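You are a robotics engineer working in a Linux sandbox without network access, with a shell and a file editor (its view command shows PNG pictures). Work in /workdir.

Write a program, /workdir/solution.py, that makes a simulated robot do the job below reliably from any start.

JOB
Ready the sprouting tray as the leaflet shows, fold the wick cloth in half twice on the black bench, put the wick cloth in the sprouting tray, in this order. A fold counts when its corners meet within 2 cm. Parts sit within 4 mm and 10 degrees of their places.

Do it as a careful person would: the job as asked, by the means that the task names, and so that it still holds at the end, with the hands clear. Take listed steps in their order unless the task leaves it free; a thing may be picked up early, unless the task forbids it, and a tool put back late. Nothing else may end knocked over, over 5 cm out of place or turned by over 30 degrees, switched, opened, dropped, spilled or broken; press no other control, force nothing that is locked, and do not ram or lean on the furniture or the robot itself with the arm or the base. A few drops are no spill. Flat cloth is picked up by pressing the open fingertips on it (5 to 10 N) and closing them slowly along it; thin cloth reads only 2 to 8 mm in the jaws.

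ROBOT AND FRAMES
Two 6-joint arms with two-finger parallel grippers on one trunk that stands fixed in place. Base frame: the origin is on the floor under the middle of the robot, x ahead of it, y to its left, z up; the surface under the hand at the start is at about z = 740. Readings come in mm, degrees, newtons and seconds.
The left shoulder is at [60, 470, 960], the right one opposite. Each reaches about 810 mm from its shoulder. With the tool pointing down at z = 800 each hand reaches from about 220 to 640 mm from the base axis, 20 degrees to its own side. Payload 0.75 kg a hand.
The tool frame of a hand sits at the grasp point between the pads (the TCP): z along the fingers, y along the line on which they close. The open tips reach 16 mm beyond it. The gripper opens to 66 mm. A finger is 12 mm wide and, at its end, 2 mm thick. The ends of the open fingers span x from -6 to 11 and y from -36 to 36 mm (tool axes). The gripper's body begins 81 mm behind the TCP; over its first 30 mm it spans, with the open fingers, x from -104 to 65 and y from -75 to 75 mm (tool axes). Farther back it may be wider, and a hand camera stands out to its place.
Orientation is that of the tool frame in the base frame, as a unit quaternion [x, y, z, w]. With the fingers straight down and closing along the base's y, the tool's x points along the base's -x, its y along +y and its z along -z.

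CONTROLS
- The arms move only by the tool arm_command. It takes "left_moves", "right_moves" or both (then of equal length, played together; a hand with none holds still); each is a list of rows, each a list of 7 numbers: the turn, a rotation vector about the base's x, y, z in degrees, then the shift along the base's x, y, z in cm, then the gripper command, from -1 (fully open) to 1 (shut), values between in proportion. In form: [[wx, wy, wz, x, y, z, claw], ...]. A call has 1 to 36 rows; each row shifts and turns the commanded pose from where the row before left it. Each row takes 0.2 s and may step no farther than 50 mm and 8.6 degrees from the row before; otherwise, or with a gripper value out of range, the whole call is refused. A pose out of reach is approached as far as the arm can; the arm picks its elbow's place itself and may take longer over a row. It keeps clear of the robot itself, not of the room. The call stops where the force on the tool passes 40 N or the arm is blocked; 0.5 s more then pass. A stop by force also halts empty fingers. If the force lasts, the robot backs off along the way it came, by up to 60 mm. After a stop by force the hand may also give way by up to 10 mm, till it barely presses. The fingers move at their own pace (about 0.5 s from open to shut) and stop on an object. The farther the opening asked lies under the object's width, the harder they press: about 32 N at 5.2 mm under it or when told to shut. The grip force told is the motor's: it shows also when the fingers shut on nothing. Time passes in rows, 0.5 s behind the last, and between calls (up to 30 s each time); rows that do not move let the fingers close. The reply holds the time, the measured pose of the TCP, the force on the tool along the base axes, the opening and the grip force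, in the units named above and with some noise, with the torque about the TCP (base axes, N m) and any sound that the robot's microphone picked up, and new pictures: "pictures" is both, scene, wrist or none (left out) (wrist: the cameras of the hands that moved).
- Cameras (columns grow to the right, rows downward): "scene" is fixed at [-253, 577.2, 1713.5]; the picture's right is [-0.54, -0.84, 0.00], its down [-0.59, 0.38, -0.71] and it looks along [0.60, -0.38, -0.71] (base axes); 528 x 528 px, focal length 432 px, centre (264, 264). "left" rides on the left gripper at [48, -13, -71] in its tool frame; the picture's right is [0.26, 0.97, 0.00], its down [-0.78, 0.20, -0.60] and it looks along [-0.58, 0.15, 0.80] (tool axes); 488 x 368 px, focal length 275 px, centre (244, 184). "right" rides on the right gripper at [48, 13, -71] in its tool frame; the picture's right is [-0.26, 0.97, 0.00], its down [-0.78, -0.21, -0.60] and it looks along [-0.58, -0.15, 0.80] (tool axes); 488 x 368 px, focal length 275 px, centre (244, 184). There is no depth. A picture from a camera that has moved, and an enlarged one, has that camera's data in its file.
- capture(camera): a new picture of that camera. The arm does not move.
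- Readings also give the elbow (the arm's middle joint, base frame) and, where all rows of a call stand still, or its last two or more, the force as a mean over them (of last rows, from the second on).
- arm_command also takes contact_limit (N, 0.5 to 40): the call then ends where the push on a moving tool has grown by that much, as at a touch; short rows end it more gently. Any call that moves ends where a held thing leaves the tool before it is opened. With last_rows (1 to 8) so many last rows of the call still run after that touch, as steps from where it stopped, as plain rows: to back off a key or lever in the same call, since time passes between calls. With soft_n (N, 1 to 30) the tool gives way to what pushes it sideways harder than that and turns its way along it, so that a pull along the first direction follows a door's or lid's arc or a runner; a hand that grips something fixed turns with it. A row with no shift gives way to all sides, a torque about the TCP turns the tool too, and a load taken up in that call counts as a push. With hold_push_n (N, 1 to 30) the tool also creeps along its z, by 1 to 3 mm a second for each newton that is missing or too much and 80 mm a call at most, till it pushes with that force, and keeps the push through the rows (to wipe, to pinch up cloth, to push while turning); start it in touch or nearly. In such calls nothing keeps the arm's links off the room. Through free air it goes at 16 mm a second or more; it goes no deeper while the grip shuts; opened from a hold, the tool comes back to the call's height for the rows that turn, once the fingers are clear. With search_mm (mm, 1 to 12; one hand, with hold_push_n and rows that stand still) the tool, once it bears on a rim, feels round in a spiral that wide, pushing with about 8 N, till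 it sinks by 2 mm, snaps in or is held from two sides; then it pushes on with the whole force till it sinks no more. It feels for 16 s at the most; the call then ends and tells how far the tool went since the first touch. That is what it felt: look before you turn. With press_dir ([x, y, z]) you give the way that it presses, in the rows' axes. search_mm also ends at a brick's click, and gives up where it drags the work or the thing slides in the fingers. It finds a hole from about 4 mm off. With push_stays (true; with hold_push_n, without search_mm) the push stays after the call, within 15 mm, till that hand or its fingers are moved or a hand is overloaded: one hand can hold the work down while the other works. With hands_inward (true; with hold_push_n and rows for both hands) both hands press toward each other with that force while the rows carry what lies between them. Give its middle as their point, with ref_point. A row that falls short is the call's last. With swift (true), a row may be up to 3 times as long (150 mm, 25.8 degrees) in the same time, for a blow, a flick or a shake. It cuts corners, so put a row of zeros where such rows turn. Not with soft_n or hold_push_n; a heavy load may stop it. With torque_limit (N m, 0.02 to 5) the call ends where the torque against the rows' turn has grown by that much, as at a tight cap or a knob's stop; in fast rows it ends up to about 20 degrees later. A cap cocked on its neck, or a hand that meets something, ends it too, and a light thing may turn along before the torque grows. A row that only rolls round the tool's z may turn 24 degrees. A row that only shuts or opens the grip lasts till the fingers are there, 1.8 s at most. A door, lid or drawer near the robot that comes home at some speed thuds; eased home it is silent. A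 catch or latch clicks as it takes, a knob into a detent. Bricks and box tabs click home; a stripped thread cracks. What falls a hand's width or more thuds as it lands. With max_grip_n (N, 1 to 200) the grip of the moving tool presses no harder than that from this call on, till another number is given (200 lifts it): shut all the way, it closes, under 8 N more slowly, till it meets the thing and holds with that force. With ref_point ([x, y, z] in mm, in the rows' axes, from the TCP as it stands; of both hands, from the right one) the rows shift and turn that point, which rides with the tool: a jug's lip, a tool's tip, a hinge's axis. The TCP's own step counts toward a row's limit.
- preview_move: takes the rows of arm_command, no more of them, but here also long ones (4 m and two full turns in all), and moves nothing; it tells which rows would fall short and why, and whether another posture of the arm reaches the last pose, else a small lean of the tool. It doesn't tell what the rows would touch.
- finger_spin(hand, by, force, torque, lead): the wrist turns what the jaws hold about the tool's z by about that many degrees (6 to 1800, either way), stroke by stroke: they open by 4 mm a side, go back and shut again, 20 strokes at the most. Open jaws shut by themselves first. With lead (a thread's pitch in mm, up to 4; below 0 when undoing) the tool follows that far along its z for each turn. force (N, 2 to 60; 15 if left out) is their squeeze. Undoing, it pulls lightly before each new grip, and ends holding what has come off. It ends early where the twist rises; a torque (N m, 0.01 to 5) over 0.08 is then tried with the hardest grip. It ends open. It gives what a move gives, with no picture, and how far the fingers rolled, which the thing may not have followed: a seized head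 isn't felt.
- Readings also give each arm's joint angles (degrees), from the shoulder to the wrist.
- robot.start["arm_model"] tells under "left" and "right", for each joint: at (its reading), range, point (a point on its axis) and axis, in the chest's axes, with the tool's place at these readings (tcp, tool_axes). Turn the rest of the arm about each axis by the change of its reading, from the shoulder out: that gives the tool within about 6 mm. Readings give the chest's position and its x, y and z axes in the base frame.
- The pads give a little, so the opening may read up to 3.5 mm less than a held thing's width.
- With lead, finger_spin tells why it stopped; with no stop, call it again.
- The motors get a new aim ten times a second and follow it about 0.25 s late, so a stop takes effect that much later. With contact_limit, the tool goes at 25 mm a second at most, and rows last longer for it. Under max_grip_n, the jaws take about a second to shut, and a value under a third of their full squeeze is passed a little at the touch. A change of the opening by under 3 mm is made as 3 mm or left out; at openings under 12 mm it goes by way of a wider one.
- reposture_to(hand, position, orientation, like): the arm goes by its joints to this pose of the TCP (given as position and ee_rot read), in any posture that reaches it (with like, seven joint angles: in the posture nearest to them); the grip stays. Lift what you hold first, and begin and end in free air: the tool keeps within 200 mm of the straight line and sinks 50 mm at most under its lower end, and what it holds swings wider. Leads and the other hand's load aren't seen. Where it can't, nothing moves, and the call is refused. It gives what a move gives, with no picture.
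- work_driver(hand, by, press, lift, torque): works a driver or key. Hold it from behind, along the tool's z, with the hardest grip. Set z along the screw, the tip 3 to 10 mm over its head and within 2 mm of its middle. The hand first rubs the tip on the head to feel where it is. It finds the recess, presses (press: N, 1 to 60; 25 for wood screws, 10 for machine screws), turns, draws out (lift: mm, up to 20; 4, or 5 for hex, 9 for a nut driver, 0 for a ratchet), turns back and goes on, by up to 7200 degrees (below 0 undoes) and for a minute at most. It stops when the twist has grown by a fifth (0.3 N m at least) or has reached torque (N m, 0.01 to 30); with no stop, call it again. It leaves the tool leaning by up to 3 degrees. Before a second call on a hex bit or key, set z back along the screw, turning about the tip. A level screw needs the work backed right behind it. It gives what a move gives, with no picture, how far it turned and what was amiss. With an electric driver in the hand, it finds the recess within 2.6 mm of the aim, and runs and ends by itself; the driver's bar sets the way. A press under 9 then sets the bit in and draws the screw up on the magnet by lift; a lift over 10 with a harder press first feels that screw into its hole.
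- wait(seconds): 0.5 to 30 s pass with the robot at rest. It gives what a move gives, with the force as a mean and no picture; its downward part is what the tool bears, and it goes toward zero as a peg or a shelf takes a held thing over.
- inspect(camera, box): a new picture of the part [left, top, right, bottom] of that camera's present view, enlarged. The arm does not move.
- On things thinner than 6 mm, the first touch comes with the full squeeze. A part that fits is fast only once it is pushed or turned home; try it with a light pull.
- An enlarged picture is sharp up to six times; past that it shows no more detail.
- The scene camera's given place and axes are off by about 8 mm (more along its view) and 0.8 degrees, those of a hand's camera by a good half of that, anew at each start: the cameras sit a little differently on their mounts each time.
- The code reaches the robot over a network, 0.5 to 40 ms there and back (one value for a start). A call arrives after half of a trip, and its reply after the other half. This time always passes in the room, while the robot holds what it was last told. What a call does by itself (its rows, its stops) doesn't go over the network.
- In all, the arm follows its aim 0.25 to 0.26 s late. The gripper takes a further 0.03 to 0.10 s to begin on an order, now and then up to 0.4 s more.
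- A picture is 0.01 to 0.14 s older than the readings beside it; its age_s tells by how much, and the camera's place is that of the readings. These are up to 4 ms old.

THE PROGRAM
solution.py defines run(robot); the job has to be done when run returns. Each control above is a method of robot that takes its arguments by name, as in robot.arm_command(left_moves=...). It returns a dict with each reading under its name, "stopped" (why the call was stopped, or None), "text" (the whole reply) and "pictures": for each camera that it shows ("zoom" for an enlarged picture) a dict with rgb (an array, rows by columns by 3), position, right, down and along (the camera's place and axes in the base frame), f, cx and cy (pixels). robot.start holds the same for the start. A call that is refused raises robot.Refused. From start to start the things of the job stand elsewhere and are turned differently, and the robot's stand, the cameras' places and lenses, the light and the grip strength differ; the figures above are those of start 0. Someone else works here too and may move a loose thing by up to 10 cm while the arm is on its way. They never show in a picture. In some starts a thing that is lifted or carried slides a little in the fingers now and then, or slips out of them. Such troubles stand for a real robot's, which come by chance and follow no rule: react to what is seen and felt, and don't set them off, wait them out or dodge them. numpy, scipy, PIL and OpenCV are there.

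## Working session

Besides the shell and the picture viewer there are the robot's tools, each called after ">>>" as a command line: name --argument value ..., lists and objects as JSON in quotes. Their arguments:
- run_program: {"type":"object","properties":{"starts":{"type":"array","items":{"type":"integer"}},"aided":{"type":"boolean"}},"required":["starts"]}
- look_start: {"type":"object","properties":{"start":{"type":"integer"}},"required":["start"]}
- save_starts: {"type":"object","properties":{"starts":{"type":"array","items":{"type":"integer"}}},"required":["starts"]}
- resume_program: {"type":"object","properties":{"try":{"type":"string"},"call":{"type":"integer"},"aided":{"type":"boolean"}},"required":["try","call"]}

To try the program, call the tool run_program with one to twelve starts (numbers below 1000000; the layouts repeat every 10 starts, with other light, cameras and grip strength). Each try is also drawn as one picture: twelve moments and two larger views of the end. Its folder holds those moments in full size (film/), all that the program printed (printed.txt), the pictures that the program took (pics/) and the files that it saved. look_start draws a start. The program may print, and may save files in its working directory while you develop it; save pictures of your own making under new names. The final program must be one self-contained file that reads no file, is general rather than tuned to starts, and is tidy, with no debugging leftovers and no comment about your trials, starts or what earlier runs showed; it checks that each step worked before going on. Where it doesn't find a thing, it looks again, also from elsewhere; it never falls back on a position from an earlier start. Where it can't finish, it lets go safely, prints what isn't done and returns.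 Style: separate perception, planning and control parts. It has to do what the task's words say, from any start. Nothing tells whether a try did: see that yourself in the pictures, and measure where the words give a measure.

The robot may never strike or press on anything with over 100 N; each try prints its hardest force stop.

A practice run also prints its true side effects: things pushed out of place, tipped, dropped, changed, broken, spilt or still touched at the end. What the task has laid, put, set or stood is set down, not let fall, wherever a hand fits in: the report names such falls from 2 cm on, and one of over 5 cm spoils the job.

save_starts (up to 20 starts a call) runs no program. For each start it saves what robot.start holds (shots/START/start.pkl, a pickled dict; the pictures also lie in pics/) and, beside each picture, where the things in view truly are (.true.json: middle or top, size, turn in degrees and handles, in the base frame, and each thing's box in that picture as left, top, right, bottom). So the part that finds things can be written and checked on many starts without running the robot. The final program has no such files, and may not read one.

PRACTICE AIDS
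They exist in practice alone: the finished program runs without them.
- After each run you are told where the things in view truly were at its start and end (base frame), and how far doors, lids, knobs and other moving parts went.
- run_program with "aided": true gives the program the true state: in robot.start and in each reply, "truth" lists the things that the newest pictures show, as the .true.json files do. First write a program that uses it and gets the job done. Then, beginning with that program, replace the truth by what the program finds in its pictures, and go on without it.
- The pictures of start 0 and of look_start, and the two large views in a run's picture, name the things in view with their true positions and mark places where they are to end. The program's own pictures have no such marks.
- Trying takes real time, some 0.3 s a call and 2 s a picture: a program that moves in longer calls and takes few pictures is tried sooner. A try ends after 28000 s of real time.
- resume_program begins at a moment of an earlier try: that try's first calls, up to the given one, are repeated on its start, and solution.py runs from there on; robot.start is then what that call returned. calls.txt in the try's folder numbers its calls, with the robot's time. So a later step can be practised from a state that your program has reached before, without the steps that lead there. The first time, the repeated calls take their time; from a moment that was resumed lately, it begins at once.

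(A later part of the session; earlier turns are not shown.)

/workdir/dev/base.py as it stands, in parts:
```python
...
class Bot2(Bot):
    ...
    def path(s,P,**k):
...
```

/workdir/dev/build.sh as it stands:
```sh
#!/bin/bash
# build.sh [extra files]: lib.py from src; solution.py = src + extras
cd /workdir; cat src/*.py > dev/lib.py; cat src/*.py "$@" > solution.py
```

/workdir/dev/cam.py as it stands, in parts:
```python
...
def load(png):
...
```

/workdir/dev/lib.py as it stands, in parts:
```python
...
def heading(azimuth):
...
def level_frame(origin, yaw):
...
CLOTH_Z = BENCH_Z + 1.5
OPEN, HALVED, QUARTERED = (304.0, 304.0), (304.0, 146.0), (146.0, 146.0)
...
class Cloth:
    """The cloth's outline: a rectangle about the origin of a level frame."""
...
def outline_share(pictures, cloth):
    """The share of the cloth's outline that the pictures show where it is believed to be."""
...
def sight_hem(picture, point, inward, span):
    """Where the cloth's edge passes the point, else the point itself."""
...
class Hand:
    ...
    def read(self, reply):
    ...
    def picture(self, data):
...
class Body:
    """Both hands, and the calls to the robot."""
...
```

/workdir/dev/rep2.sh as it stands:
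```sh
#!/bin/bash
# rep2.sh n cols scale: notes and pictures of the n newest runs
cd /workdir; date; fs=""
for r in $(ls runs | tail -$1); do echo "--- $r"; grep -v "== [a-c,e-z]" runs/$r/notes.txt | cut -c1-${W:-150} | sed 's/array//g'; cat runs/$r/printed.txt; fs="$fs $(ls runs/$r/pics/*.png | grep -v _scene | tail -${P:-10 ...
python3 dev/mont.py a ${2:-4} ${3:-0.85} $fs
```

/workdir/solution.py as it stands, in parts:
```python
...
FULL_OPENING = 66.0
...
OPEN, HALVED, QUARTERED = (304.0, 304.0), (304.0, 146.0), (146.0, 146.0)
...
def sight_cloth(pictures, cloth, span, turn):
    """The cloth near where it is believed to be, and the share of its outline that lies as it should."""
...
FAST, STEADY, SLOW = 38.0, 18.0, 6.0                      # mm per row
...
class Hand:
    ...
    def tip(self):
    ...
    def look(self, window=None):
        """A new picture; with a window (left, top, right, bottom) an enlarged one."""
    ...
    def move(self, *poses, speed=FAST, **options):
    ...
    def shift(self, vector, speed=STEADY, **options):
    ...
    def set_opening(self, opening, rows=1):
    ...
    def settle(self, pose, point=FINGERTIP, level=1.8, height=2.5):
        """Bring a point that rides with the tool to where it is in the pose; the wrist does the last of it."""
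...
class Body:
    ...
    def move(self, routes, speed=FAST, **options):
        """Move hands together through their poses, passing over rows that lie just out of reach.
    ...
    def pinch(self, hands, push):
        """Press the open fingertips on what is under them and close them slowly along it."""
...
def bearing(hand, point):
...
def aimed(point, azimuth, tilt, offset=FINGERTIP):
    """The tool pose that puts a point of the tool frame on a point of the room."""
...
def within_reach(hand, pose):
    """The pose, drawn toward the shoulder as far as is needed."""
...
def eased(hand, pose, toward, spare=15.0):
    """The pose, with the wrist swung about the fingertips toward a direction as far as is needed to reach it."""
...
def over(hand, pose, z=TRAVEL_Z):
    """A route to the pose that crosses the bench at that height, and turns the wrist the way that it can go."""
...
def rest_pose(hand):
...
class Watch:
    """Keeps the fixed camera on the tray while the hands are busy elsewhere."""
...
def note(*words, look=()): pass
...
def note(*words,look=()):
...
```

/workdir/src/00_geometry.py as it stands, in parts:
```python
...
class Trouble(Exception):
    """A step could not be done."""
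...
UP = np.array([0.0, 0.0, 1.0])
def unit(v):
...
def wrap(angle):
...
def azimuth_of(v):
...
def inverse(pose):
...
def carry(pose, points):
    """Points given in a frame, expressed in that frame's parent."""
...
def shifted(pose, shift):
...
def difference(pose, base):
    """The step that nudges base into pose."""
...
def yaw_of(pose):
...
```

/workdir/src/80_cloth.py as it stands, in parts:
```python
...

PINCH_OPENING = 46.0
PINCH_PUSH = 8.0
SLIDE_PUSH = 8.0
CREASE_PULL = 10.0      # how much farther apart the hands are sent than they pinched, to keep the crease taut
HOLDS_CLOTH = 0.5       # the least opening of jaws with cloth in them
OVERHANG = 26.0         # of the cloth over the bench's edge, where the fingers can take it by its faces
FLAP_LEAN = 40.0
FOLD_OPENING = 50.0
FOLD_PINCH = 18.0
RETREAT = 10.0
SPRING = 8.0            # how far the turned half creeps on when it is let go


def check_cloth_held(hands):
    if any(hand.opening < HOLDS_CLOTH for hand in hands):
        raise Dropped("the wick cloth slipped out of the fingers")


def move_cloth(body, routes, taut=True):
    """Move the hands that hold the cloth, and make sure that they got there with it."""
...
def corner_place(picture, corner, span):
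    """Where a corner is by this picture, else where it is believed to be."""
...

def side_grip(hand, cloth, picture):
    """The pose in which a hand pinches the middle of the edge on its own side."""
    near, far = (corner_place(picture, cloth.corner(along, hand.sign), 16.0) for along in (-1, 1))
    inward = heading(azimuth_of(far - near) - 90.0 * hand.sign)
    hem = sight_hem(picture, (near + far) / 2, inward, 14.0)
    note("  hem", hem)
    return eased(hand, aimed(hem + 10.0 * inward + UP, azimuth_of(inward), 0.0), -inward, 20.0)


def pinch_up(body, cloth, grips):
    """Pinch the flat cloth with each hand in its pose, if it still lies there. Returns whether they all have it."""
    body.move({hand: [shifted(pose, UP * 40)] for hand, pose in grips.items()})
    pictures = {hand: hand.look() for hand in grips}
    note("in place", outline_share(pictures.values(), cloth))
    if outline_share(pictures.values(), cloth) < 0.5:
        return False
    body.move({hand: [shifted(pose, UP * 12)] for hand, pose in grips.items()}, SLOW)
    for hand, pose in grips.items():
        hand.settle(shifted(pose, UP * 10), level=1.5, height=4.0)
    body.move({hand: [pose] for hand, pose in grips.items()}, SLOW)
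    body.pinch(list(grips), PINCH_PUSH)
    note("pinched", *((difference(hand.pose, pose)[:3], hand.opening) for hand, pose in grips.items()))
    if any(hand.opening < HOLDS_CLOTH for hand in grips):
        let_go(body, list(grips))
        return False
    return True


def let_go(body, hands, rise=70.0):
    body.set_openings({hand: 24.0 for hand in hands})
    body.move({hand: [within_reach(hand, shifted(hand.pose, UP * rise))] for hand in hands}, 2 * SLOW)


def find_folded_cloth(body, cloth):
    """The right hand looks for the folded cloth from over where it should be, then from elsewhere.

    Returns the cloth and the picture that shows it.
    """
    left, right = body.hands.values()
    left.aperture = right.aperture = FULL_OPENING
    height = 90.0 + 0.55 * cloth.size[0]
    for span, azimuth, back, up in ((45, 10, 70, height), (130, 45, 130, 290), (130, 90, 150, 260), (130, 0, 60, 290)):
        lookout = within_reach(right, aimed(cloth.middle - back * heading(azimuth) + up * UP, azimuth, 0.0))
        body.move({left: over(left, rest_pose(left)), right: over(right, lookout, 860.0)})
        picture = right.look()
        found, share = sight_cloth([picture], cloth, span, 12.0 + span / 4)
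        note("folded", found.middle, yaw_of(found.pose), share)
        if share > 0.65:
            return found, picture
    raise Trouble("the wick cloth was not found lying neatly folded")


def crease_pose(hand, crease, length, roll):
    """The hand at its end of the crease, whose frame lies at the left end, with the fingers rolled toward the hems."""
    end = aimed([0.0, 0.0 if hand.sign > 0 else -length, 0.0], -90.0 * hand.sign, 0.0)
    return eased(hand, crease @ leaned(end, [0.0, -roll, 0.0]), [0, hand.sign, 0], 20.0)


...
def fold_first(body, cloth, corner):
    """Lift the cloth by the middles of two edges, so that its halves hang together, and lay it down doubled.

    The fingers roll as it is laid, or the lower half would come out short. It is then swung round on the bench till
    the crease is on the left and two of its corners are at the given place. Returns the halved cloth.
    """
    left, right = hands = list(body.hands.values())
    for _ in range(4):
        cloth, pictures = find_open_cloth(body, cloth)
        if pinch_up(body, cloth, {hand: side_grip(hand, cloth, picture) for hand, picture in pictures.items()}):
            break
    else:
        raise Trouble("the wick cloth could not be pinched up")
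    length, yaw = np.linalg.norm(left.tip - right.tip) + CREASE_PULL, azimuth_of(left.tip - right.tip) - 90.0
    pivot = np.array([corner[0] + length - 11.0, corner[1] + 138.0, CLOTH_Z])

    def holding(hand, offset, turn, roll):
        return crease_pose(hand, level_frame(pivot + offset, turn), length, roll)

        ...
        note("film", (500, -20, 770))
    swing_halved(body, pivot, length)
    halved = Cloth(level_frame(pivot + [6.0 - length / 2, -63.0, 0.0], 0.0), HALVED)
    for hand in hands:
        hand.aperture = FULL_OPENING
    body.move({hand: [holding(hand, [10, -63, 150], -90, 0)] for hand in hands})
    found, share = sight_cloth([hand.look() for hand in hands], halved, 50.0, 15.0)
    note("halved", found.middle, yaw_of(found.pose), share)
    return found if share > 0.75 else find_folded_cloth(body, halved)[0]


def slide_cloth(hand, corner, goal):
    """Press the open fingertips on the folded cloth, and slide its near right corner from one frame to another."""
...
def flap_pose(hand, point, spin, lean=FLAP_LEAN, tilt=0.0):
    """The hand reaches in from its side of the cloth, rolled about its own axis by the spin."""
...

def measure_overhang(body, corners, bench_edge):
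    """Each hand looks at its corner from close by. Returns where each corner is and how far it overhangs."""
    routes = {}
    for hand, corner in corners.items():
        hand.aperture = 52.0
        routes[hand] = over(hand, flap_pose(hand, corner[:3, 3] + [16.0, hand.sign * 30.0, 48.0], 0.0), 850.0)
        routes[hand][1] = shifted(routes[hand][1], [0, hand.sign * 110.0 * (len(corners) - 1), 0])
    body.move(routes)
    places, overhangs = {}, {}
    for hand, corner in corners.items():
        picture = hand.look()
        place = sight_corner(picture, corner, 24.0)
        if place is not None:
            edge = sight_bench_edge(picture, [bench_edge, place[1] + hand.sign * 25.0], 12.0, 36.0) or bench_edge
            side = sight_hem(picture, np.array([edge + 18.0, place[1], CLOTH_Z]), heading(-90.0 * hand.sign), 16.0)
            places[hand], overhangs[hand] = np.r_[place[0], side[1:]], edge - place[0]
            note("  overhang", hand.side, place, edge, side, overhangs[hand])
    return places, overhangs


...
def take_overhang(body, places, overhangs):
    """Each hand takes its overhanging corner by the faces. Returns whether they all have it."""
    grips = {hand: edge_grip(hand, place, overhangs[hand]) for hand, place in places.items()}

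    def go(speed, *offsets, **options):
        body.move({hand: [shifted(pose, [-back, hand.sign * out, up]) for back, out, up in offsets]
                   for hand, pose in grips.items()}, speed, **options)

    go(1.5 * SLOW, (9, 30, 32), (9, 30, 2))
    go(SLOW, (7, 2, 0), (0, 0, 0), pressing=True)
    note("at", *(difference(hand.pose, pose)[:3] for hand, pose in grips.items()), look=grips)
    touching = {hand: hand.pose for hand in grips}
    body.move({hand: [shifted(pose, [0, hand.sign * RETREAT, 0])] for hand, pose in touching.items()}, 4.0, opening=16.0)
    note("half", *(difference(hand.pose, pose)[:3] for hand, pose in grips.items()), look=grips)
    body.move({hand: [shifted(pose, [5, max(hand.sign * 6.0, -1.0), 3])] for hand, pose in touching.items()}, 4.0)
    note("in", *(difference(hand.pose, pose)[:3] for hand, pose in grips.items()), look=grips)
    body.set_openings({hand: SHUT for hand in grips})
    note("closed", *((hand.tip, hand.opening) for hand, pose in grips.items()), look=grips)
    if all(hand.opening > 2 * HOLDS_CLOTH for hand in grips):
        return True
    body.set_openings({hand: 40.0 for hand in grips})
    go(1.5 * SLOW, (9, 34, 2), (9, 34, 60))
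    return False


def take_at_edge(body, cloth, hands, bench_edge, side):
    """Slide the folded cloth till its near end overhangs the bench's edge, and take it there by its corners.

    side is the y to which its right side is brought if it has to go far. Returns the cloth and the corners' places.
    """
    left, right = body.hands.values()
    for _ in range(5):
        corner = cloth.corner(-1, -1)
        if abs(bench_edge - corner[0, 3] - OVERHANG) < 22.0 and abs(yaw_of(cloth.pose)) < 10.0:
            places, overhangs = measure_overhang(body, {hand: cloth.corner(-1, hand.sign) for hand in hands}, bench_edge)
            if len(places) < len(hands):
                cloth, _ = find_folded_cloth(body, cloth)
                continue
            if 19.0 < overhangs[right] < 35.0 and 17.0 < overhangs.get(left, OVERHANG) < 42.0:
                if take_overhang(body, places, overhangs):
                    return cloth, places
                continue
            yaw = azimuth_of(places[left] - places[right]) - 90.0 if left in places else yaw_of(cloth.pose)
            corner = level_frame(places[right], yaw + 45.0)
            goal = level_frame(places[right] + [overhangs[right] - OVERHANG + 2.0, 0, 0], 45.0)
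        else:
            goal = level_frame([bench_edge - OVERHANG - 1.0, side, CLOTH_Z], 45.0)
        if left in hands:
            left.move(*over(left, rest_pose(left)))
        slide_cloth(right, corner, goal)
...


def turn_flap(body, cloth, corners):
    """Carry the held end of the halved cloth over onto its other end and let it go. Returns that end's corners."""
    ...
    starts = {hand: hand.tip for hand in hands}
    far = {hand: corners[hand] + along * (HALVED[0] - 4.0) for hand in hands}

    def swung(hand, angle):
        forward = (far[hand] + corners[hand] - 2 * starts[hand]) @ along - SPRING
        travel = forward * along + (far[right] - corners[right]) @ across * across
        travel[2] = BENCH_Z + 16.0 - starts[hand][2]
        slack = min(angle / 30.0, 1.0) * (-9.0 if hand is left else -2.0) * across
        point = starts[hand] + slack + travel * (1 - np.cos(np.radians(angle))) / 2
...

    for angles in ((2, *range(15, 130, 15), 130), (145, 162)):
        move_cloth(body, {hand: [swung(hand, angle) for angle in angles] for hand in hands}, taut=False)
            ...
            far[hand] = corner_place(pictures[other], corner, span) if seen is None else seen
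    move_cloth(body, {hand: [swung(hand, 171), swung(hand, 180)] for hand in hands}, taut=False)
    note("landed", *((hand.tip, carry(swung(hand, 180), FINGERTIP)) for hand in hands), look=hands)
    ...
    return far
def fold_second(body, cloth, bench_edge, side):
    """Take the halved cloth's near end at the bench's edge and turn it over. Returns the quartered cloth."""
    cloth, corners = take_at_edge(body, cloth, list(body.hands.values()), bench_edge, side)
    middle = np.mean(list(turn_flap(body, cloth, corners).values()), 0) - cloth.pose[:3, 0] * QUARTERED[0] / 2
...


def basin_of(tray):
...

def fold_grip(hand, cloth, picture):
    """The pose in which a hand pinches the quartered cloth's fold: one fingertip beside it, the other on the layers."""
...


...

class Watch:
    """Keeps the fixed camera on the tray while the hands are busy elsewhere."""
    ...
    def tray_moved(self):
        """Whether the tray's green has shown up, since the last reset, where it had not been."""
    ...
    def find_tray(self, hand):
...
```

View /workdir/view/a.png

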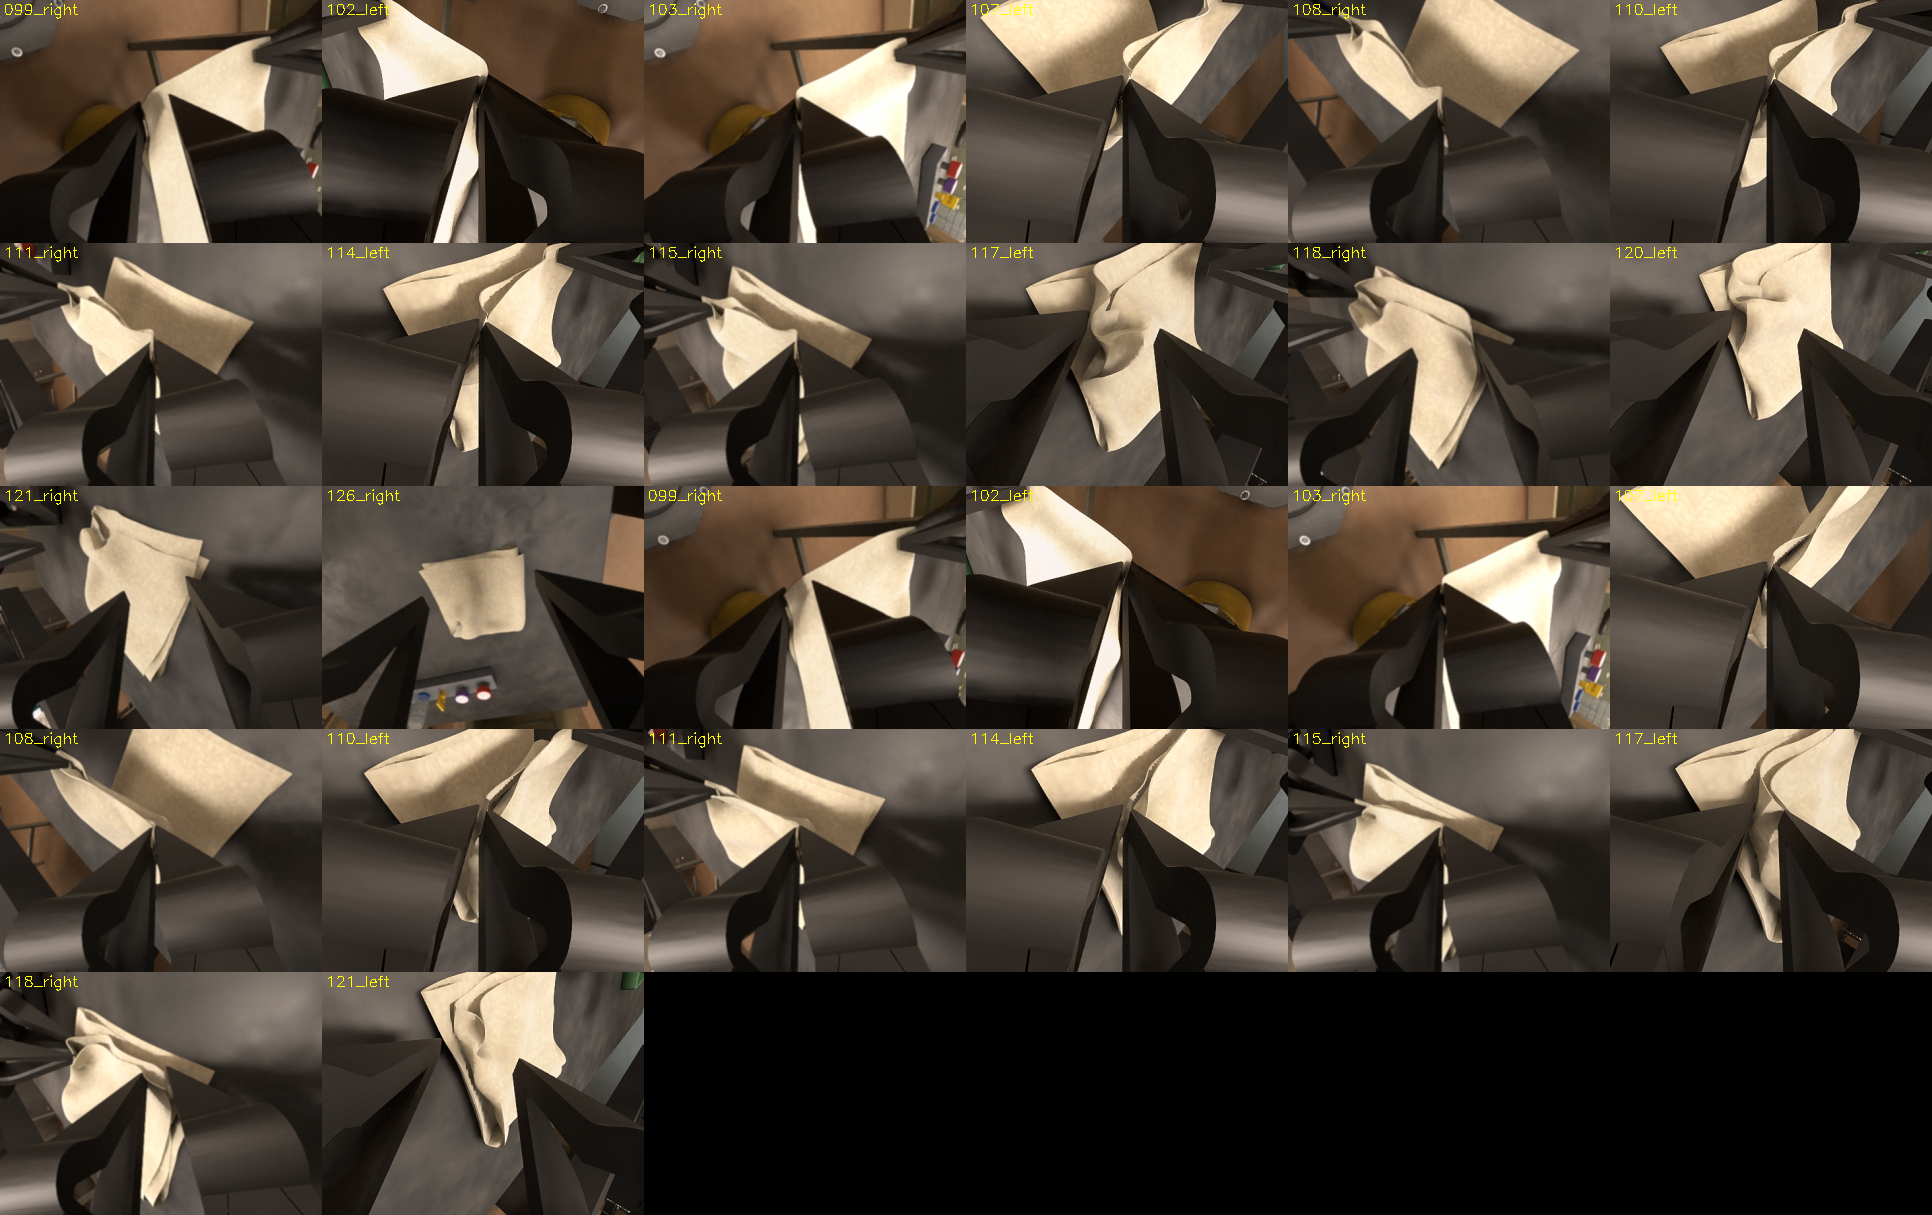

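```bash
cd /workdir && cat dev/util.py | head -60; python3 - <<'EOF'
import sys; sys.path.insert(0,'/workdir/dev')
import pickle,numpy as np
from lib import *
np.set_printoptions(precision=1,suppress=True)
first,base,saved=pickle.load(open('/workdir/runs/071_start17/ck_first.pkl','rb'))
class R: start=first
body=Body(R()); h=body.hands['right']; d=saved['body']['hands']['right']['model']
for k,v in d.items():
    if k!='__class__' and v is not None: setattr(h.model,k,v)
for r in ('081','085','086','087','088','089','090'):
    log=pickle.load(open(f'/workdir/runs/{r}_start17/log.pkl','rb'))
    caps=[o for n,k,o in log if n=='capture' and k['camera']=='right']
    o=caps[1 if r=='081' else 0]
    last=None
    for n,k,oo in log:
        if 'right_position' in oo: last=oo
        if oo is o: break
    h.read(last); p=h.picture(o['pictures']['right'])
    out=[]
    for y in (20,40,60,80,100):
        out.append(sight_hem(p,np.array([395.-0.058*(y-46),y,CLOTH_Z]),heading(3.3),16.0)[0])
    print(r,h.tip,np.array(out), outline_share([p],Cloth(level_frame([465.2,45.8,CLOTH_Z],3.3),QUARTERED)))
EOF
```

```text
import pickle,time,sys; from lib import *
np.set_printoptions(precision=2, suppress=True, linewidth=200)
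def models(st):
    M={}
    for h in('left','right'):
        M[h]=ArmModel(st,h); M[h].mount,_=find_camera_mount(st['pictures'][h],stated_tool(st,h),st[h+'_width'])
    return M
def mkpic(m,h,data,o):
    q=m.solve(stated_tool(o,h),np.array(o[h+'_joint angles'])[m.JOINTS]); tool=m.true_pose(q)
    p=Picture(data,tool@m.mount); p.tool=tool; p.joints=q; p.hide_fingers(o[h+'_width']); return p
def hand_pics(run):
    L=pickle.load(open(f'/workdir/runs/{run}/log.pkl','rb')); last={}; out=[]
    for n,k,o in L:
        last.update(o)
        for c,p in o.get('pictures',{}).items():
            h=k.get('camera',c)
            if h!='scene': out.append((h,p,dict(last)))
    return L[0][2],out
def draw(p,solids,sc=2,hide=True):
    im=cv2.resize(p.rgb,None,fx=sc,fy=sc,interpolation=cv2.INTER_CUBIC)
    if hide:
        cs,_=cv2.findContours(p.hidden,cv2.RETR_LIST,cv2.CHAIN_APPROX_SIMPLE); cv2.drawContours(im,[(c*sc).astype(np.int32) for c in cs],-1,(255,0,255),1)
    if solids:
        P,D,C=visible_edges(p,solids); uv,n=image_normals(p,P,D); off,f=find_edges(p,uv,n,C,2.)
        for u,o,ff in zip(uv,off,f): cv2.circle(im,tuple(int(x*16) for x in u*sc-.5),20,(0,255,255) if ff and abs(o)<1 else (255,0,0),-1,cv2.LINE_AA,4)
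    return im
def show(ims,cols,name='a'):
    ims=list(ims)
    H=max(i.shape[0] for i in ims); W=max(i.shape[1] for i in ims)
    ims=[cv2.copyMakeBorder(i,0,H-i.shape[0],0,W-i.shape[1],0) for i in ims]
    while len(ims)%cols: ims.append(ims[0]*0)
    cv2.imwrite(f'/workdir/view/{name}.png',np.vstack([np.hstack(ims[i:i+cols]) for i in range(0,len(ims),cols)])[:,:,::-1])
def calls(run):
    L=pickle.load(open(f'/workdir/runs/{run}/log.pkl','rb')); last={}; out=[]
    for n,k,o in L:
        last.update(o); out.append((n,k,dict(last),o.get('pictures',{})))
    return out
def ck_models(run,name='survey'):
    first,base,saved=pickle.load(open(f'/workdir/runs/{run}/ck_{name}.pkl','rb')); M={}
    for h in('left','right'):
        M[h]=ArmModel(first,h); d=saved['body']['hands'][h]['model']; M[h].errors=d['errors']; M[h].mount=d['mount']
    return M,saved
def pic_at(C,M,i):
    n,k,o,ps=C[i]; h=k['camera']; return mkpic(M[h],h,list(ps.values())[0],o)
081 [405.7  24.  773. ] [388.1 386.9 386.  385.3 391.9] 1.0
085 [380.2  45.8 780.7] [389.5 388.8 388.4 388.3 388.2] 1.0
086 [379.7  48.5 780.4] [389.5 388.9 388.5 388.5 388.1] 1.0
087 [374.   58.7 781.1] [389.8 389.3 389.1 389.1 388.6] 1.0
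088 [382.9  82.  780.1] [389.3 388.5 388.1 388.1 387.6] 1.0
089 [385.7  52.  781.4] [389.3 388.5 388.  387.9 387.4] 1.0
090 [385.8  72.  780.2] [389.3 388.4 387.9 387.8 387.4] 1.0
```

```bash
cd /workdir && cp src/80_cloth.py dev/old_80_cloth_v6.py && python3 - <<'EOF'
import re
p='/workdir/src/80_cloth.py'; s=open(p).read()
def sub(a,b):
    global s
    assert s.count(a)==1,(s.count(a),a)
    s=s.replace(a,b)
def block(start,end,new):
    global s
    i=s.index(start); j=s.index(end,i); s=s[:i]+new+s[j:]
block('PINCH_OPENING = 46.0','def check_cloth_held','''PINCH_OPENING = 46.0
PINCH_PUSH = 8.0
FOLD_PUSH = 15.0        # on four layers, which then do not slide on each other
SLIDE_PUSH = 8.0
CREASE_PULL = 10.0      # how much farther apart the hands are sent than they pinched, to keep the crease taut
HOLDS_CLOTH = 0.5       # the least opening of jaws with cloth in them
OVERHANG = 26.0         # of the cloth over the bench's edge, where the fingers can take it by its faces
FLAP_LEAN = 40.0


''')
block('def side_grip','def let_go','''def side_grip(hand, cloth, picture):
    """The pose in which a hand pinches the middle of the edge on its own side.

    The crease is skewed a little, so that the layer which the second fold puts inside will not stand out.
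    """
    near, far = (corner_place(picture, cloth.corner(along, hand.sign), 16.0) for along in (-1, 1))
    inward = heading(azimuth_of(far - near) - 90.0 * hand.sign)
    hem = sight_hem(picture, (near + far) / 2 + (2.0 * hand.sign - 1.0) * unit(far - near), inward, 14.0)
    note("  hem", hem)
    return eased(hand, aimed(hem + 10.0 * inward + UP, azimuth_of(inward), 0.0), -inward, 20.0)


def hover(body, cloth, grips):
    """Bring the hands over their grips. Returns their pictures from there, or None if the cloth has been moved."""
    body.move({hand: [shifted(pose, UP * 40)] for hand, pose in grips.items()})
    pictures = [hand.look() for hand in grips]
    note("in place", outline_share(pictures, cloth))
    return pictures if outline_share(pictures, cloth) > 0.5 else None


def pinch_up(body, grips, push):
    """Pinch the flat cloth with each hand in its pose. Returns whether they all have it."""
    body.move({hand: [shifted(pose, UP * 12)] for hand, pose in grips.items()}, SLOW)
    for hand, pose in grips.items():
        hand.settle(shifted(pose, UP * 10), level=1.5, height=4.0)
    body.move({hand: [pose] for hand, pose in grips.items()}, SLOW)
    note("down", *(difference(hand.pose, pose)[:3] for hand, pose in grips.items()))
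    body.pinch(list(grips), push)
    note("pinched", *((difference(hand.pose, pose)[:3], hand.opening) for hand, pose in grips.items()))
    if any(hand.opening < HOLDS_CLOTH for hand in grips):
        let_go(body, list(grips))
        return False
    return True


''')
sub('''        if pinch_up(body, cloth, {hand: side_grip(hand, cloth, picture) for hand, picture in pictures.items()}):
''','''        grips = {hand: side_grip(hand, cloth, picture) for hand, picture in pictures.items()}
        if hover(body, cloth, grips) and pinch_up(body, grips, PINCH_PUSH):
''')
block('def find_folded_cloth','def crease_pose','''def find_folded_cloth(body, cloth):
    """The right hand looks for the folded cloth from over where it should be, then from elsewhere."""
    left, right = body.hands.values()
    left.aperture = right.aperture = FULL_OPENING
    height = 90.0 + 0.55 * cloth.size[0]
    for span, azimuth, back, up in ((45, 10, 70, height), (130, 45, 130, 290), (130, 90, 150, 260), (130, 0, 60, 290)):
        lookout = within_reach(right, aimed(cloth.middle - back * heading(azimuth) + up * UP, azimuth, 0.0))
        body.move({left: over(left, rest_pose(left)), right: over(right, lookout, 860.0)})
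        found, share = sight_cloth([right.look()], cloth, span, 12.0 + span / 4)
        note("folded", found.middle, yaw_of(found.pose), share)
        if share > 0.65:
            return found
    raise Trouble("the wick cloth was not found lying neatly folded")


''')
sub('find_folded_cloth(body, halved)[0]','find_folded_cloth(body, halved)')
block('def measure_overhang','    places, overhangs = {}, {}','''def measure_overhang(body, cloth, bench_edge):
    """Each hand looks at its near corner from close by. Returns where each corner is and how far it overhangs."""
    corners = {hand: cloth.corner(-1, hand.sign) for hand in body.hands.values()}
    routes = {}
    for hand, corner in corners.items():
        hand.aperture = 52.0
        routes[hand] = over(hand, flap_pose(hand, corner[:3, 3] + [16.0, hand.sign * 30.0, 48.0], 0.0), 850.0)
        routes[hand][1] = shifted(routes[hand][1], [0, hand.sign * 110.0, 0])
    body.move(routes)
''')
sub('''[shifted(pose, [0, hand.sign * RETREAT, 0])] for hand, pose in touching.items()}, 4.0, opening=16.0)''','''[shifted(pose, [0, hand.sign * 10.0, 0])] for hand, pose in touching.items()}, 4.0, opening=16.0)''')
sub('[5, max(hand.sign * 6.0, -1.0), 3]','[5, hand.sign, 3]')
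block('def take_at_edge','def turn_flap','''def take_at_edge(body, cloth, bench_edge, side):
    """Slide the halved cloth till its near end overhangs the bench's edge, and take it there by its corners.

    side is the y to which its right side is brought if it has to go far. Returns the cloth and the corners' places.
    """
    left, right = body.hands.values()
    for _ in range(6):
        corner = cloth.corner(-1, -1)
        if abs(bench_edge - corner[0, 3] - OVERHANG) < 22.0 and abs(yaw_of(cloth.pose)) < 10.0:
            places, overhangs = measure_overhang(body, cloth, bench_edge)
            if len(places) < 2:
                cloth = find_folded_cloth(body, cloth)
                continue
            if 20.0 < overhangs[right] < 34.0 and 17.0 < overhangs[left] < 42.0:
                if take_overhang(body, places, overhangs):
                    return cloth, places
                continue
            corner = level_frame(places[right], azimuth_of(places[left] - places[right]) - 45.0)
            goal = level_frame(places[right] + [overhangs[right] - OVERHANG + 2.0, 0, 0], 45.0)
        else:
            goal = level_frame([bench_edge - OVERHANG - 1.0, side, CLOTH_Z], 45.0)
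        left.move(*over(left, rest_pose(left)))
        slide_cloth(right, corner, goal)
        cloth = Cloth(goal @ inverse(cloth.corner(-1, -1)) @ cloth.pose, cloth.size)
    raise Trouble("the wick cloth could not be taken at the bench's edge")


''')
sub('''    far = {hand: corners[hand] + along * (HALVED[0] - 4.0) for hand in hands}

    def swung(hand, angle):
        forward = (far[hand] + corners[hand] - 2 * starts[hand]) @ along - SPRING
''','''    far = {hand: corners[hand] + along * (HALVED[0] - 4.0) for hand in hands}
    beyond, aside = {left: 6.0, right: -1.0}, {left: -11.0, right: -4.0}

    def swung(hand, angle):
        forward = (far[hand] + corners[hand] - 2 * starts[hand]) @ along + beyond[hand]
''')
sub('BENCH_Z + 16.0 - starts','BENCH_Z + 20.0 - starts')
sub('(-9.0 if hand is left else -2.0) * across','aside[hand] * across')
block('    for angles in ((2, *range','    move_cloth(body, {hand: [swung(hand, 171)','''    for angles, span in (((2, *range(15, 130, 15), 130), 25.0), ((145, 162), 12.0)):
        move_cloth(body, {hand: [swung(hand, angle) for angle in angles] for hand in hands}, taut=False)
        drift = np.zeros(3)
        for hand in (right, left):
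            corner = level_frame(far[hand] + drift, yaw_of(cloth.corner(1, hand.sign)))
            seen = corner_place(hand.look(), corner, span)
            far[hand], drift = seen, seen - far[hand]
''')
sub('take_at_edge(body, cloth, list(body.hands.values()), bench_edge, side)','take_at_edge(body, cloth, bench_edge, side)')
block('def fold_grip','class Watch','''def fold_grip(hand, cloth, fold):
    """The pose in which a hand pinches the quartered cloth's fold: one fingertip beside it, the other on the layers."""
    azimuth = yaw_of(cloth.pose) - 90.0
    toward = heading(azimuth + 180.0 * (abs(wrap(azimuth - bearing(hand, fold))) < 90.0))
    return eased(hand, aimed(fold + 2.0 * UP, azimuth, 0.0), toward, 20.0)


def pinch_fold(hand, cloth, bite):
    """Pinch the quartered cloth at the middle of its fold, that deep. Returns whether the hand has it."""
    along = cloth.pose[:3, 0]
    fold = carry(cloth.pose, [-QUARTERED[0] / 2, 12.0, 0.0])
    hand.aperture = PINCH_OPENING
    pictures = hover(hand.body, cloth, {hand: fold_grip(hand, cloth, fold)})
    if pictures is None:
        return False
    fold = sight_hem(pictures[0], fold, along, 16.0) + (bite - PINCH_OPENING / 2) * along
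    note("  fold", fold)
    return pinch_up(hand.body, {hand: fold_grip(hand, cloth, fold)}, FOLD_PUSH)


def draw_into_basin(hand, basin, tray_moved):
    """Draw the cloth by its fold over the left rim into the basin, but not into a tray that has been moved."""
    start, gate = carry(inverse(basin), hand.tip), np.array([-12.0, 165.0])

    def drawing(x, y, height):
        return eased(hand, basin @ aimed([x, y, height], 0.0, 0.0), [-1, -0.5, 0])

    if start[1] > 230.0:
        move_cloth(hand.body, {hand: [shifted(hand.pose, [0, -6, 8]), drawing(*(0.55 * start[:2] + 0.45 * gate), 24),
                                      drawing(*gate, 58)]}, taut=False)
        note("gate", hand.tip, look=[hand])
    if tray_moved():
        hand.shift([0.0, 30.0, CLOTH_Z + 6.0 - hand.tip[2]])
        return
    route = [drawing(gate[0], y, height) for y, height in ((130, 60), (80, 58), (20, 32), (-25, 12)) if y < start[1] - 10]
    move_cloth(hand.body, {hand: [shifted(hand.pose, UP * 5), *route, drawing(gate[0], -60.0, 7.0)]}, taut=False)


def put_in_tray(body, cloth, tray, watch):
    """Pinch the quartered cloth by its fold, lay it in the tray's basin and see that it lies there."""
    hand = body.hands["right"]
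    for attempt in range(6):
        cloth = find_folded_cloth(body, cloth)
        if watch.tray_moved():
            watch.find_tray(hand)
            continue
        miss = carry(inverse(basin_of(tray)), cloth.middle)[:2]
        note("laid", miss, yaw_of(cloth.pose) - yaw_of(basin_of(tray)))
        if np.abs(miss).max() < 40.0:
            return
        if pinch_fold(hand, cloth, 23.0 + 1.5 * attempt):
            note("held", hand.tip, look=[hand])
            with suppress(Dropped):
                draw_into_basin(hand, basin_of(tray), watch.tray_moved)
            trailing = unit(hand.pose[:3, 1] * [1, 1, 0])
            cloth = Cloth(level_frame(np.r_[hand.tip[:2], CLOTH_Z] + 55.0 * trailing, azimuth_of(trailing)), QUARTERED)
            hand.set_opening(40.0, 3)
            hand.shift(UP * 70.0, 2 * SLOW)
    raise Trouble("the wick cloth does not lie within the tray")


''')
open(p,'w').write(s)
EOF
head -30 src/00_geometry.py; cat dev/m6.py | head -5; ls dev; sed -n '/^def prep/,$p' runs/080_start17/solution.py | tail -25;  sed -n '/^RESUME/,$p' runs/080_start17/solution.py
```

```text
"""Ready the sprouting tray, fold the wick cloth twice and lay it in the tray.

Lengths are in mm, angles in degrees, poses are 4x4 matrices in the base frame.
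The file has five parts: geometry, the robot's model, perception, control, and
the planning and steps of the job.
"""
from dataclasses import dataclass, field

import cv2
import numpy as np
from scipy.ndimage import gaussian_filter1d
from scipy.optimize import least_squares
from scipy.spatial.transform import Rotation
from scipy.stats import theilslopes


class Trouble(Exception):
    """A step could not be done."""


# ============================================================================
# Geometry
# ============================================================================

BENCH_Z = 740.0
UP = np.array([0.0, 0.0, 1.0])


def unit(v):
    v = np.asarray(v, float)
from util import *
run=sys.argv[1]; base=int(sys.argv[2])
M,_=ck_models(sys.argv[3] if len(sys.argv)>3 else '014_start3',sys.argv[4] if len(sys.argv)>4 else 'return')
C=calls(run)
for i,(n,k,o,p) in enumerate(C):
a1.py
a10.py
a11.py
a2.py
a3.py
a4.py
a5.py
a6.py
a7.py
a8.py
a9.py
base.py
build.sh
c1.py
c2.py
c3.py
c4.py
c5.py
c6.py
c7.py
cam.py
cfg.py
cmd.py
cmd2.py
debug.py
dims.py
dims2.py
dims3.py
dims4.py
e1.py
e2.py
e3.py
e4.py
e5.py
e6.py
exp.py
fit.py
kin.py
last.sh
lib.py
m1.py
m2.py
m3.py
m4.py
m5.py
m6.py
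m7.py
m8.py
mont.py
old_70_parts_v1.py
old_80_cloth_v1.py
old_80_cloth_v2.py
old_80_cloth_v3.py
old_80_cloth_v4.py
old_80_cloth_v5.py
old_80_cloth_v6.py
pm.sh
r1.py
r2.py
rep.sh
rep2.sh
t.py
t1.py
t2.py
t_scene.py
undef.py
util.py
x1.py
RESUME=('071_start17','first'); PLAN=['flap','put']; FILM=True; ADHOC=True
def flap(job):
    cloth=Cloth(level_frame([393,57,CLOTH_Z],0.0),HALVED)
    places={job.left:np.array([243.7,129,CLOTH_Z]),job.right:np.array([238.3,-13.6,CLOTH_Z])}
    assert take_overhang(job.body,places,{job.left:26.3,job.right:26.7})
    middle = np.mean(list(turn_flap(job.body, cloth, places).values()), 0) - cloth.pose[:3, 0] * QUARTERED[0] / 2
    job.cloth=find_folded_cloth(job.body, Cloth(level_frame(middle, yaw_of(cloth.pose) + 90.0), QUARTERED))
    job.watch.reset()
    c=np.array(truth('wick cloth')['own_corners']); assert np.linalg.norm(c[:,None,:2]-c[:,:2],axis=-1).max()<19
```

```bash
cd /workdir && sed -i 's/^from dataclasses import dataclass, field/from contextlib import suppress\nfrom dataclasses import dataclass, field/' src/00_geometry.py && cat > dev/cfg.py <<'EOF'
RESUME=None; PLAN=['survey','prep','first','second','put']; FILM=True
def prep(job):
    job.right.move(*over(job.right, rest_pose(job.right))); job.watch=Watch(job.body,job.tray)
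EOF
dev/build.sh dev/debug.py dev/cfg.py; python3 dev/undef.py solution.py
```

```text
undefined {'QUEUE', 'Q0'}
unused ['run', 'truth', 'run', 'queued', 'prep']
```

>>> run_program --starts '[6]' --aided true

```text
start 6: the program ran to its end; ended at 182 s after 124 calls; force stops 1, the hardest at 40 N; side effects: none; picture: runs/091_start6/film.png
truly, at the start (base frame, mm): sprouting tray middle [531.0, -383.0, 753.0], turned -79.0 degrees; drip feeder middle [660.0, 251.0, 789.0], turned -82.0 degrees; dial thermometer middle [470.0, 225.0, 769.0], turned -82.0 degrees; name stake middle [565.0, 238.0, 774.0], turned -82.0 degrees; moisture meter middle [518.0, 232.0, 769.0], turned -82.0 degrees; drip feeder middle [613.0, 244.0, 789.0], turned -82.0 degrees; wick cloth middle [486.0, -6.0, 740.0], its own corners [[325.0, 147.0, 741.0], [333.0, -156.0, 741.0], [637.0, -153.0, 741.0], [629.0, 149.0, 741.0]], 100% lying open; black bench top [615.0, -45.0, 740.0], turned -90.0 degrees; sprouting tray top [510.0, -387.0, 744.0], turned -79.0 degrees
truly, at the end (base frame, mm): sprouting tray middle [531.0, -383.0, 753.0], turned -79.0 degrees; drip feeder middle [660.0, 251.0, 789.0], turned -82.0 degrees; dial thermometer middle [470.0, 225.0, 769.0], turned -82.0 degrees; name stake middle [565.0, 238.0, 774.0], turned -82.0 degrees; moisture meter middle [518.0, 232.0, 769.0], turned -82.0 degrees; drip feeder middle [613.0, 244.0, 789.0], turned -82.0 degrees; wick cloth middle [345.0, 51.0, 731.0], its own corners [[484.0, -37.0, 741.0], [266.0, -16.0, 664.0], [254.0, -12.0, 667.0], [487.0, -10.0, 741.0]], 40% lying open; black bench top [615.0, -45.0, 740.0], turned -90.0 degrees; sprouting tray top [510.0, -387.0, 744.0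], turned -79.0 degrees; socket block middle [565.0, 238.0, 753.0], turned -82.0 degrees
Traceback (most recent call last):
  File "solution.py", line 2128, in run
    steps[name]() if name in steps else globals()[name](job)
    ~~~~~~~~~~~^^
  File "solution.py", line 2025, in fold_again
    self.cloth = fold_second(self.body, self.cloth, self.bench_edge, self.fold_side())
                 ~~~~~~~~~~~^^^^^^^^^^^^^^^^^^^^^^^^^^^^^^^^^^^^^^^^^^^^^^^^^^^^^^^^^^
  File "solution.py", line 1869, in fold_second
    cloth, corners = take_at_edge(body, cloth, bench_edge, side)
                     ~~~~~~~~~~~~^^^^^^^^^^^^^^^^^^^^^^^^^^^^^^^
  File "solution.py", line 1828, in take_at_edge
    raise Trouble("the wick cloth could not be taken at the bench's edge")
<run_path>.Trouble: the wick cloth could not be taken at the bench's edge
```

```bash
cd /workdir && W=190 P=30 dev/rep2.sh 1 6 0.64
```

```text
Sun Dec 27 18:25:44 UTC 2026
--- 091_start6
[2 4s]    TRUE [[325,147,741],[333,-156,741],[637,-153,741],[629,149,741]] top 742 open 1.00 spread 433
[19 29s] calibrated left 6 [ 0.  -0.5  0.5  3.7 -0.4 -0.8  0.3 -0. ] 1.90 [559.1 225.2 740. ]
[19 29s] calibrated right 6 [-0.   0.2 -0.1 -2.6 -1.6  2.1 -0.1 -0.1] 3.76 [ 647.  -371.8  740. ]
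[20 29s] == done survey {'left': ([ 0. , -0.5,  0.5,  3.7, -0.4, -0.8,  0.3, -0. ]), 'right': ([-0. ,  0.2, -0.1, -2.6, -1.6,  2.1, -0.1, -0.1])}
[22 35s] new green 56112.00
[23 35s] == done prep 
[25 38s] bench edge 261.00
[28 42s] cloth [500.5 -19.3 741.5] 0.21 0.86
[31 44s] cloth [499.6 -19.3 741.5] 0.43 0.87
[31 44s]   corner [346.5 131.5 741.5] [315.8 138.6 741.5]
[31 44s]   corner [650.5 133.8 741.5] None
[31 44s]   hem [484.1 130.8 741.5]
[31 44s]   corner [ 348.7 -172.5  741.5] [ 345.  -163.3  741.5]
[31 44s]   corner [ 652.7 -170.2  741.5] [ 649.8 -165.9  741.5]
[31 44s]   hem [ 494.4 -170.1  741.5]
[34 47s] in place 1.00
[39 53s] down [-2.   0.9  1.2] [-0.9  0.1  1.2]
[41 61s] pinched (([-3.4,  0.3, -1.1]), 3.9) (([ 2.3, -1. , -1.4]), 2.5)
[42 67s] moved [ -1.9 -10.2  -5.8   0.3   0.6  -1.7] [ 1.6  6.1 -0.3 -1.4  0.1  1.6]
[43 67s]    TRUE [[663,67,743],[533,-206,761],[550,-204,771],[678,69,785]] top 902 open 0.13 spread 311
[44 71s] moved [-5.  -8.2 -0.3 -0.2  0.3 -1.6] [ 2.2  3.8  5.2 -0.5 -0.9  1.2]
[45 71s]    TRUE [[638,66,741],[506,-208,741],[510,-200,742],[615,84,741]] top 779 open 0.49 spread 312
[49 77s] pressed [-0.8 -1.3 -3.1 -0.3 -0.1  0.2] [-0.6 -0.5 10.2]
[50 83s] swung [512.6 116.7 751.7] [265.9  46.1 730.1] [266.   56.  744.5] [ -3.7 -11.6   2.9]
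[51 83s]    TRUE [[525,-13,741],[247,-6,706],[245,-7,718],[530,17,741]] top 764 open 0.46 spread 286
[55 88s]    TRUE [[527,-12,741],[248,-5,706],[243,-5,720],[531,19,741]] top 755 open 0.47 spread 289
[56 88s] halved [401.9  57.8 741.5] -2.00 0.83
[57 88s] == done first 
[59 95s]   overhang left [234.7 145.8 741.5] 259.50 [277.5 130.7 741.5] 24.76
[60 95s]   overhang right [248.8 -22.4 741.5] 268.00 [286.  -13.1 741.5] 19.15
[64 104s] pressed [ 1.2  0.3 -5.5 -0.  -0.4 -0.2] [3.6 6.5 6.5]
[65 106s] slid [-1.4 -1.5 -5.5 -0.5 -0.2  0.5] [ 6.7 12.9  1.8]
[69 112s]    TRUE [[524,-14,741],[250,-12,701],[244,-12,713],[527,16,741]] top 755 open 0.47 spread 284
[69 112s]   overhang left [229.3 139.8 741.5] 259.00 [277.  139.8 741.5] 29.66
[70 112s]   overhang right [247.9 -30.5 741.5] 268.00 [286.  -21.2 741.5] 20.08
[71 112s]    text: left hand would fall short: row 1 (row 1: the arm would meet the robot's body; short by 25.0 mm and 2.0 degrees; no clear posture reaches the last pose from her
[72 112s]    text: left hand would fall short: row 1 (row 1: the arm would meet the robot's body; short by 21.0 mm and 1.0 degrees; no clear posture reaches the last pose from her
[73 112s]    text: left hand would fall short: row 1 (row 1: the arm would meet the robot's body; short by 15.0 mm and 1.0 degrees; no clear posture reaches the last pose from her
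[74 112s]   lean 42.00 -6.00
[75 112s]   lean 42.00 3.00
[78 118s]    TRUE [[524,-14,741],[251,-12,700],[248,-12,712],[527,16,741]] top 755 open 0.47 spread 280
[79 118s]    TRUE [[524,-14,741],[251,-12,700],[249,-12,712],[527,16,741]] top 755 open 0.47 spread 279
[79 118s] at [-13.1   6.4  -1.8] [-0.5 -1.  -3.6]
[80 118s]    stop: stopped in row 1 (left hand): the force on the tool passed its limit at 40 N (the readings are from after the 
[81 118s]    TRUE [[524,-14,741],[252,-12,700],[249,-12,711],[527,16,741]] top 755 open 0.47 spread 279
[82 118s] half [-13.    3.7  -0.7] [ 0.6 -0.3 -2.7]
[84 120s]    TRUE [[524,-14,741],[250,-12,701],[244,-12,713],[527,16,741]] top 755 open 0.47 spread 284
[85 120s] in [-7.5  9.5  0.5] [ 3.  -3.5 -3. ]
[88 121s] closed (([237.6, 128.2, 742.2]), 0.0) (([264.9,   0.9, 745.3]), 0.0)
[92 128s]    TRUE [[522,-15,741],[258,-15,696],[249,-15,707],[524,13,741]] top 755 open 0.46 spread 276
[92 128s]   overhang left [230.8 132.3 741.5] 259.00 [277.  119.6 741.5] 28.16
[93 128s]   overhang right [260.7 -26.7 741.5] 267.50 [285.5 -23.7 741.5] 6.78
[97 137s] pressed [-0.4 -1.  -5.6 -0.5 -0.1  0.3] [2.6 4.4 9.2]
[98 139s] slid [-0.7 -2.6 -5.1 -0.8 -0.  -0.1] [ 5.6 11.7  0.7]
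[102 146s]    TRUE [[508,-40,741],[254,-27,687],[249,-27,695],[511,-11,741]] top 755 open 0.45 spread 262
[103 146s]   overhang right [256.7 -39.4 741.5] 268.00 [286.  -37.5 741.5] 11.30
[105 150s] folded [364.6  32.4 741.5] -2.00 1.00
[109 156s] pressed [ -0.7  -4.3 -11.4  -1.2   0.4  -0.6] [-1.4 -1.9  2.5]
[110 158s] slid [-20.6  -2.7 -14.8  -1.9   1.8   0.5] [-8.8 -3.4  3.8]
[111 160s] slid [-21.5   8.  -16.4  -2.1   2.6   2.2] [-15.7  -8.3   6.3]
[115 167s]    TRUE [[487,-41,741],[256,-6,669],[253,-1,671],[491,-14,741]] top 755 open 0.42 spread 238
[115 167s]   overhang left [258.5 126.6 741.5] 258.00 [276.  121.9 741.5] -0.47
[116 167s]   overhang right [249.5 -23.6 741.5] 267.00 [285.  -19.  741.5] 17.52
[120 177s] pressed [-1.7 -0.5 -5.4 -0.3  0.4 -0. ] [3.  6.4 9.6]
[121 178s] slid [ 5.9 -5.2 -5.3 -0.7 -0.3 -1. ] [ 6.8 12.   0.5]
[122 179s] slid [-4.8 -1.  -3.5 -1.1  0.  -0.2] [ -5.8 -12.7   2.6]
Traceback (most recent call last):
  File "solution.py", line 2128, in run
    steps[name]() if name in steps else globals()[name](job)
    ~~~~~~~~~~~^^
  File "solution.py", line 2025, in fold_again
    self.cloth = fold_second(self.body, self.cloth, self.bench_edge, self.fold_side())
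                 ~~~~~~~~~~~^^^^^^^^^^^^^^^^^^^^^^^^^^^^^^^^^^^^^^^^^^^^^^^^^^^^^^^^^^
  File "solution.py", line 1869, in fold_second
    cloth, corners = take_at_edge(body, cloth, bench_edge, side)
                     ~~~~~~~~~~~~^^^^^^^^^^^^^^^^^^^^^^^^^^^^^^^
  File "solution.py", line 1828, in take_at_edge
    raise Trouble("the wick cloth could not be taken at the bench's edge")
<run_path>.Trouble: the wick cloth could not be taken at the bench's edge
```

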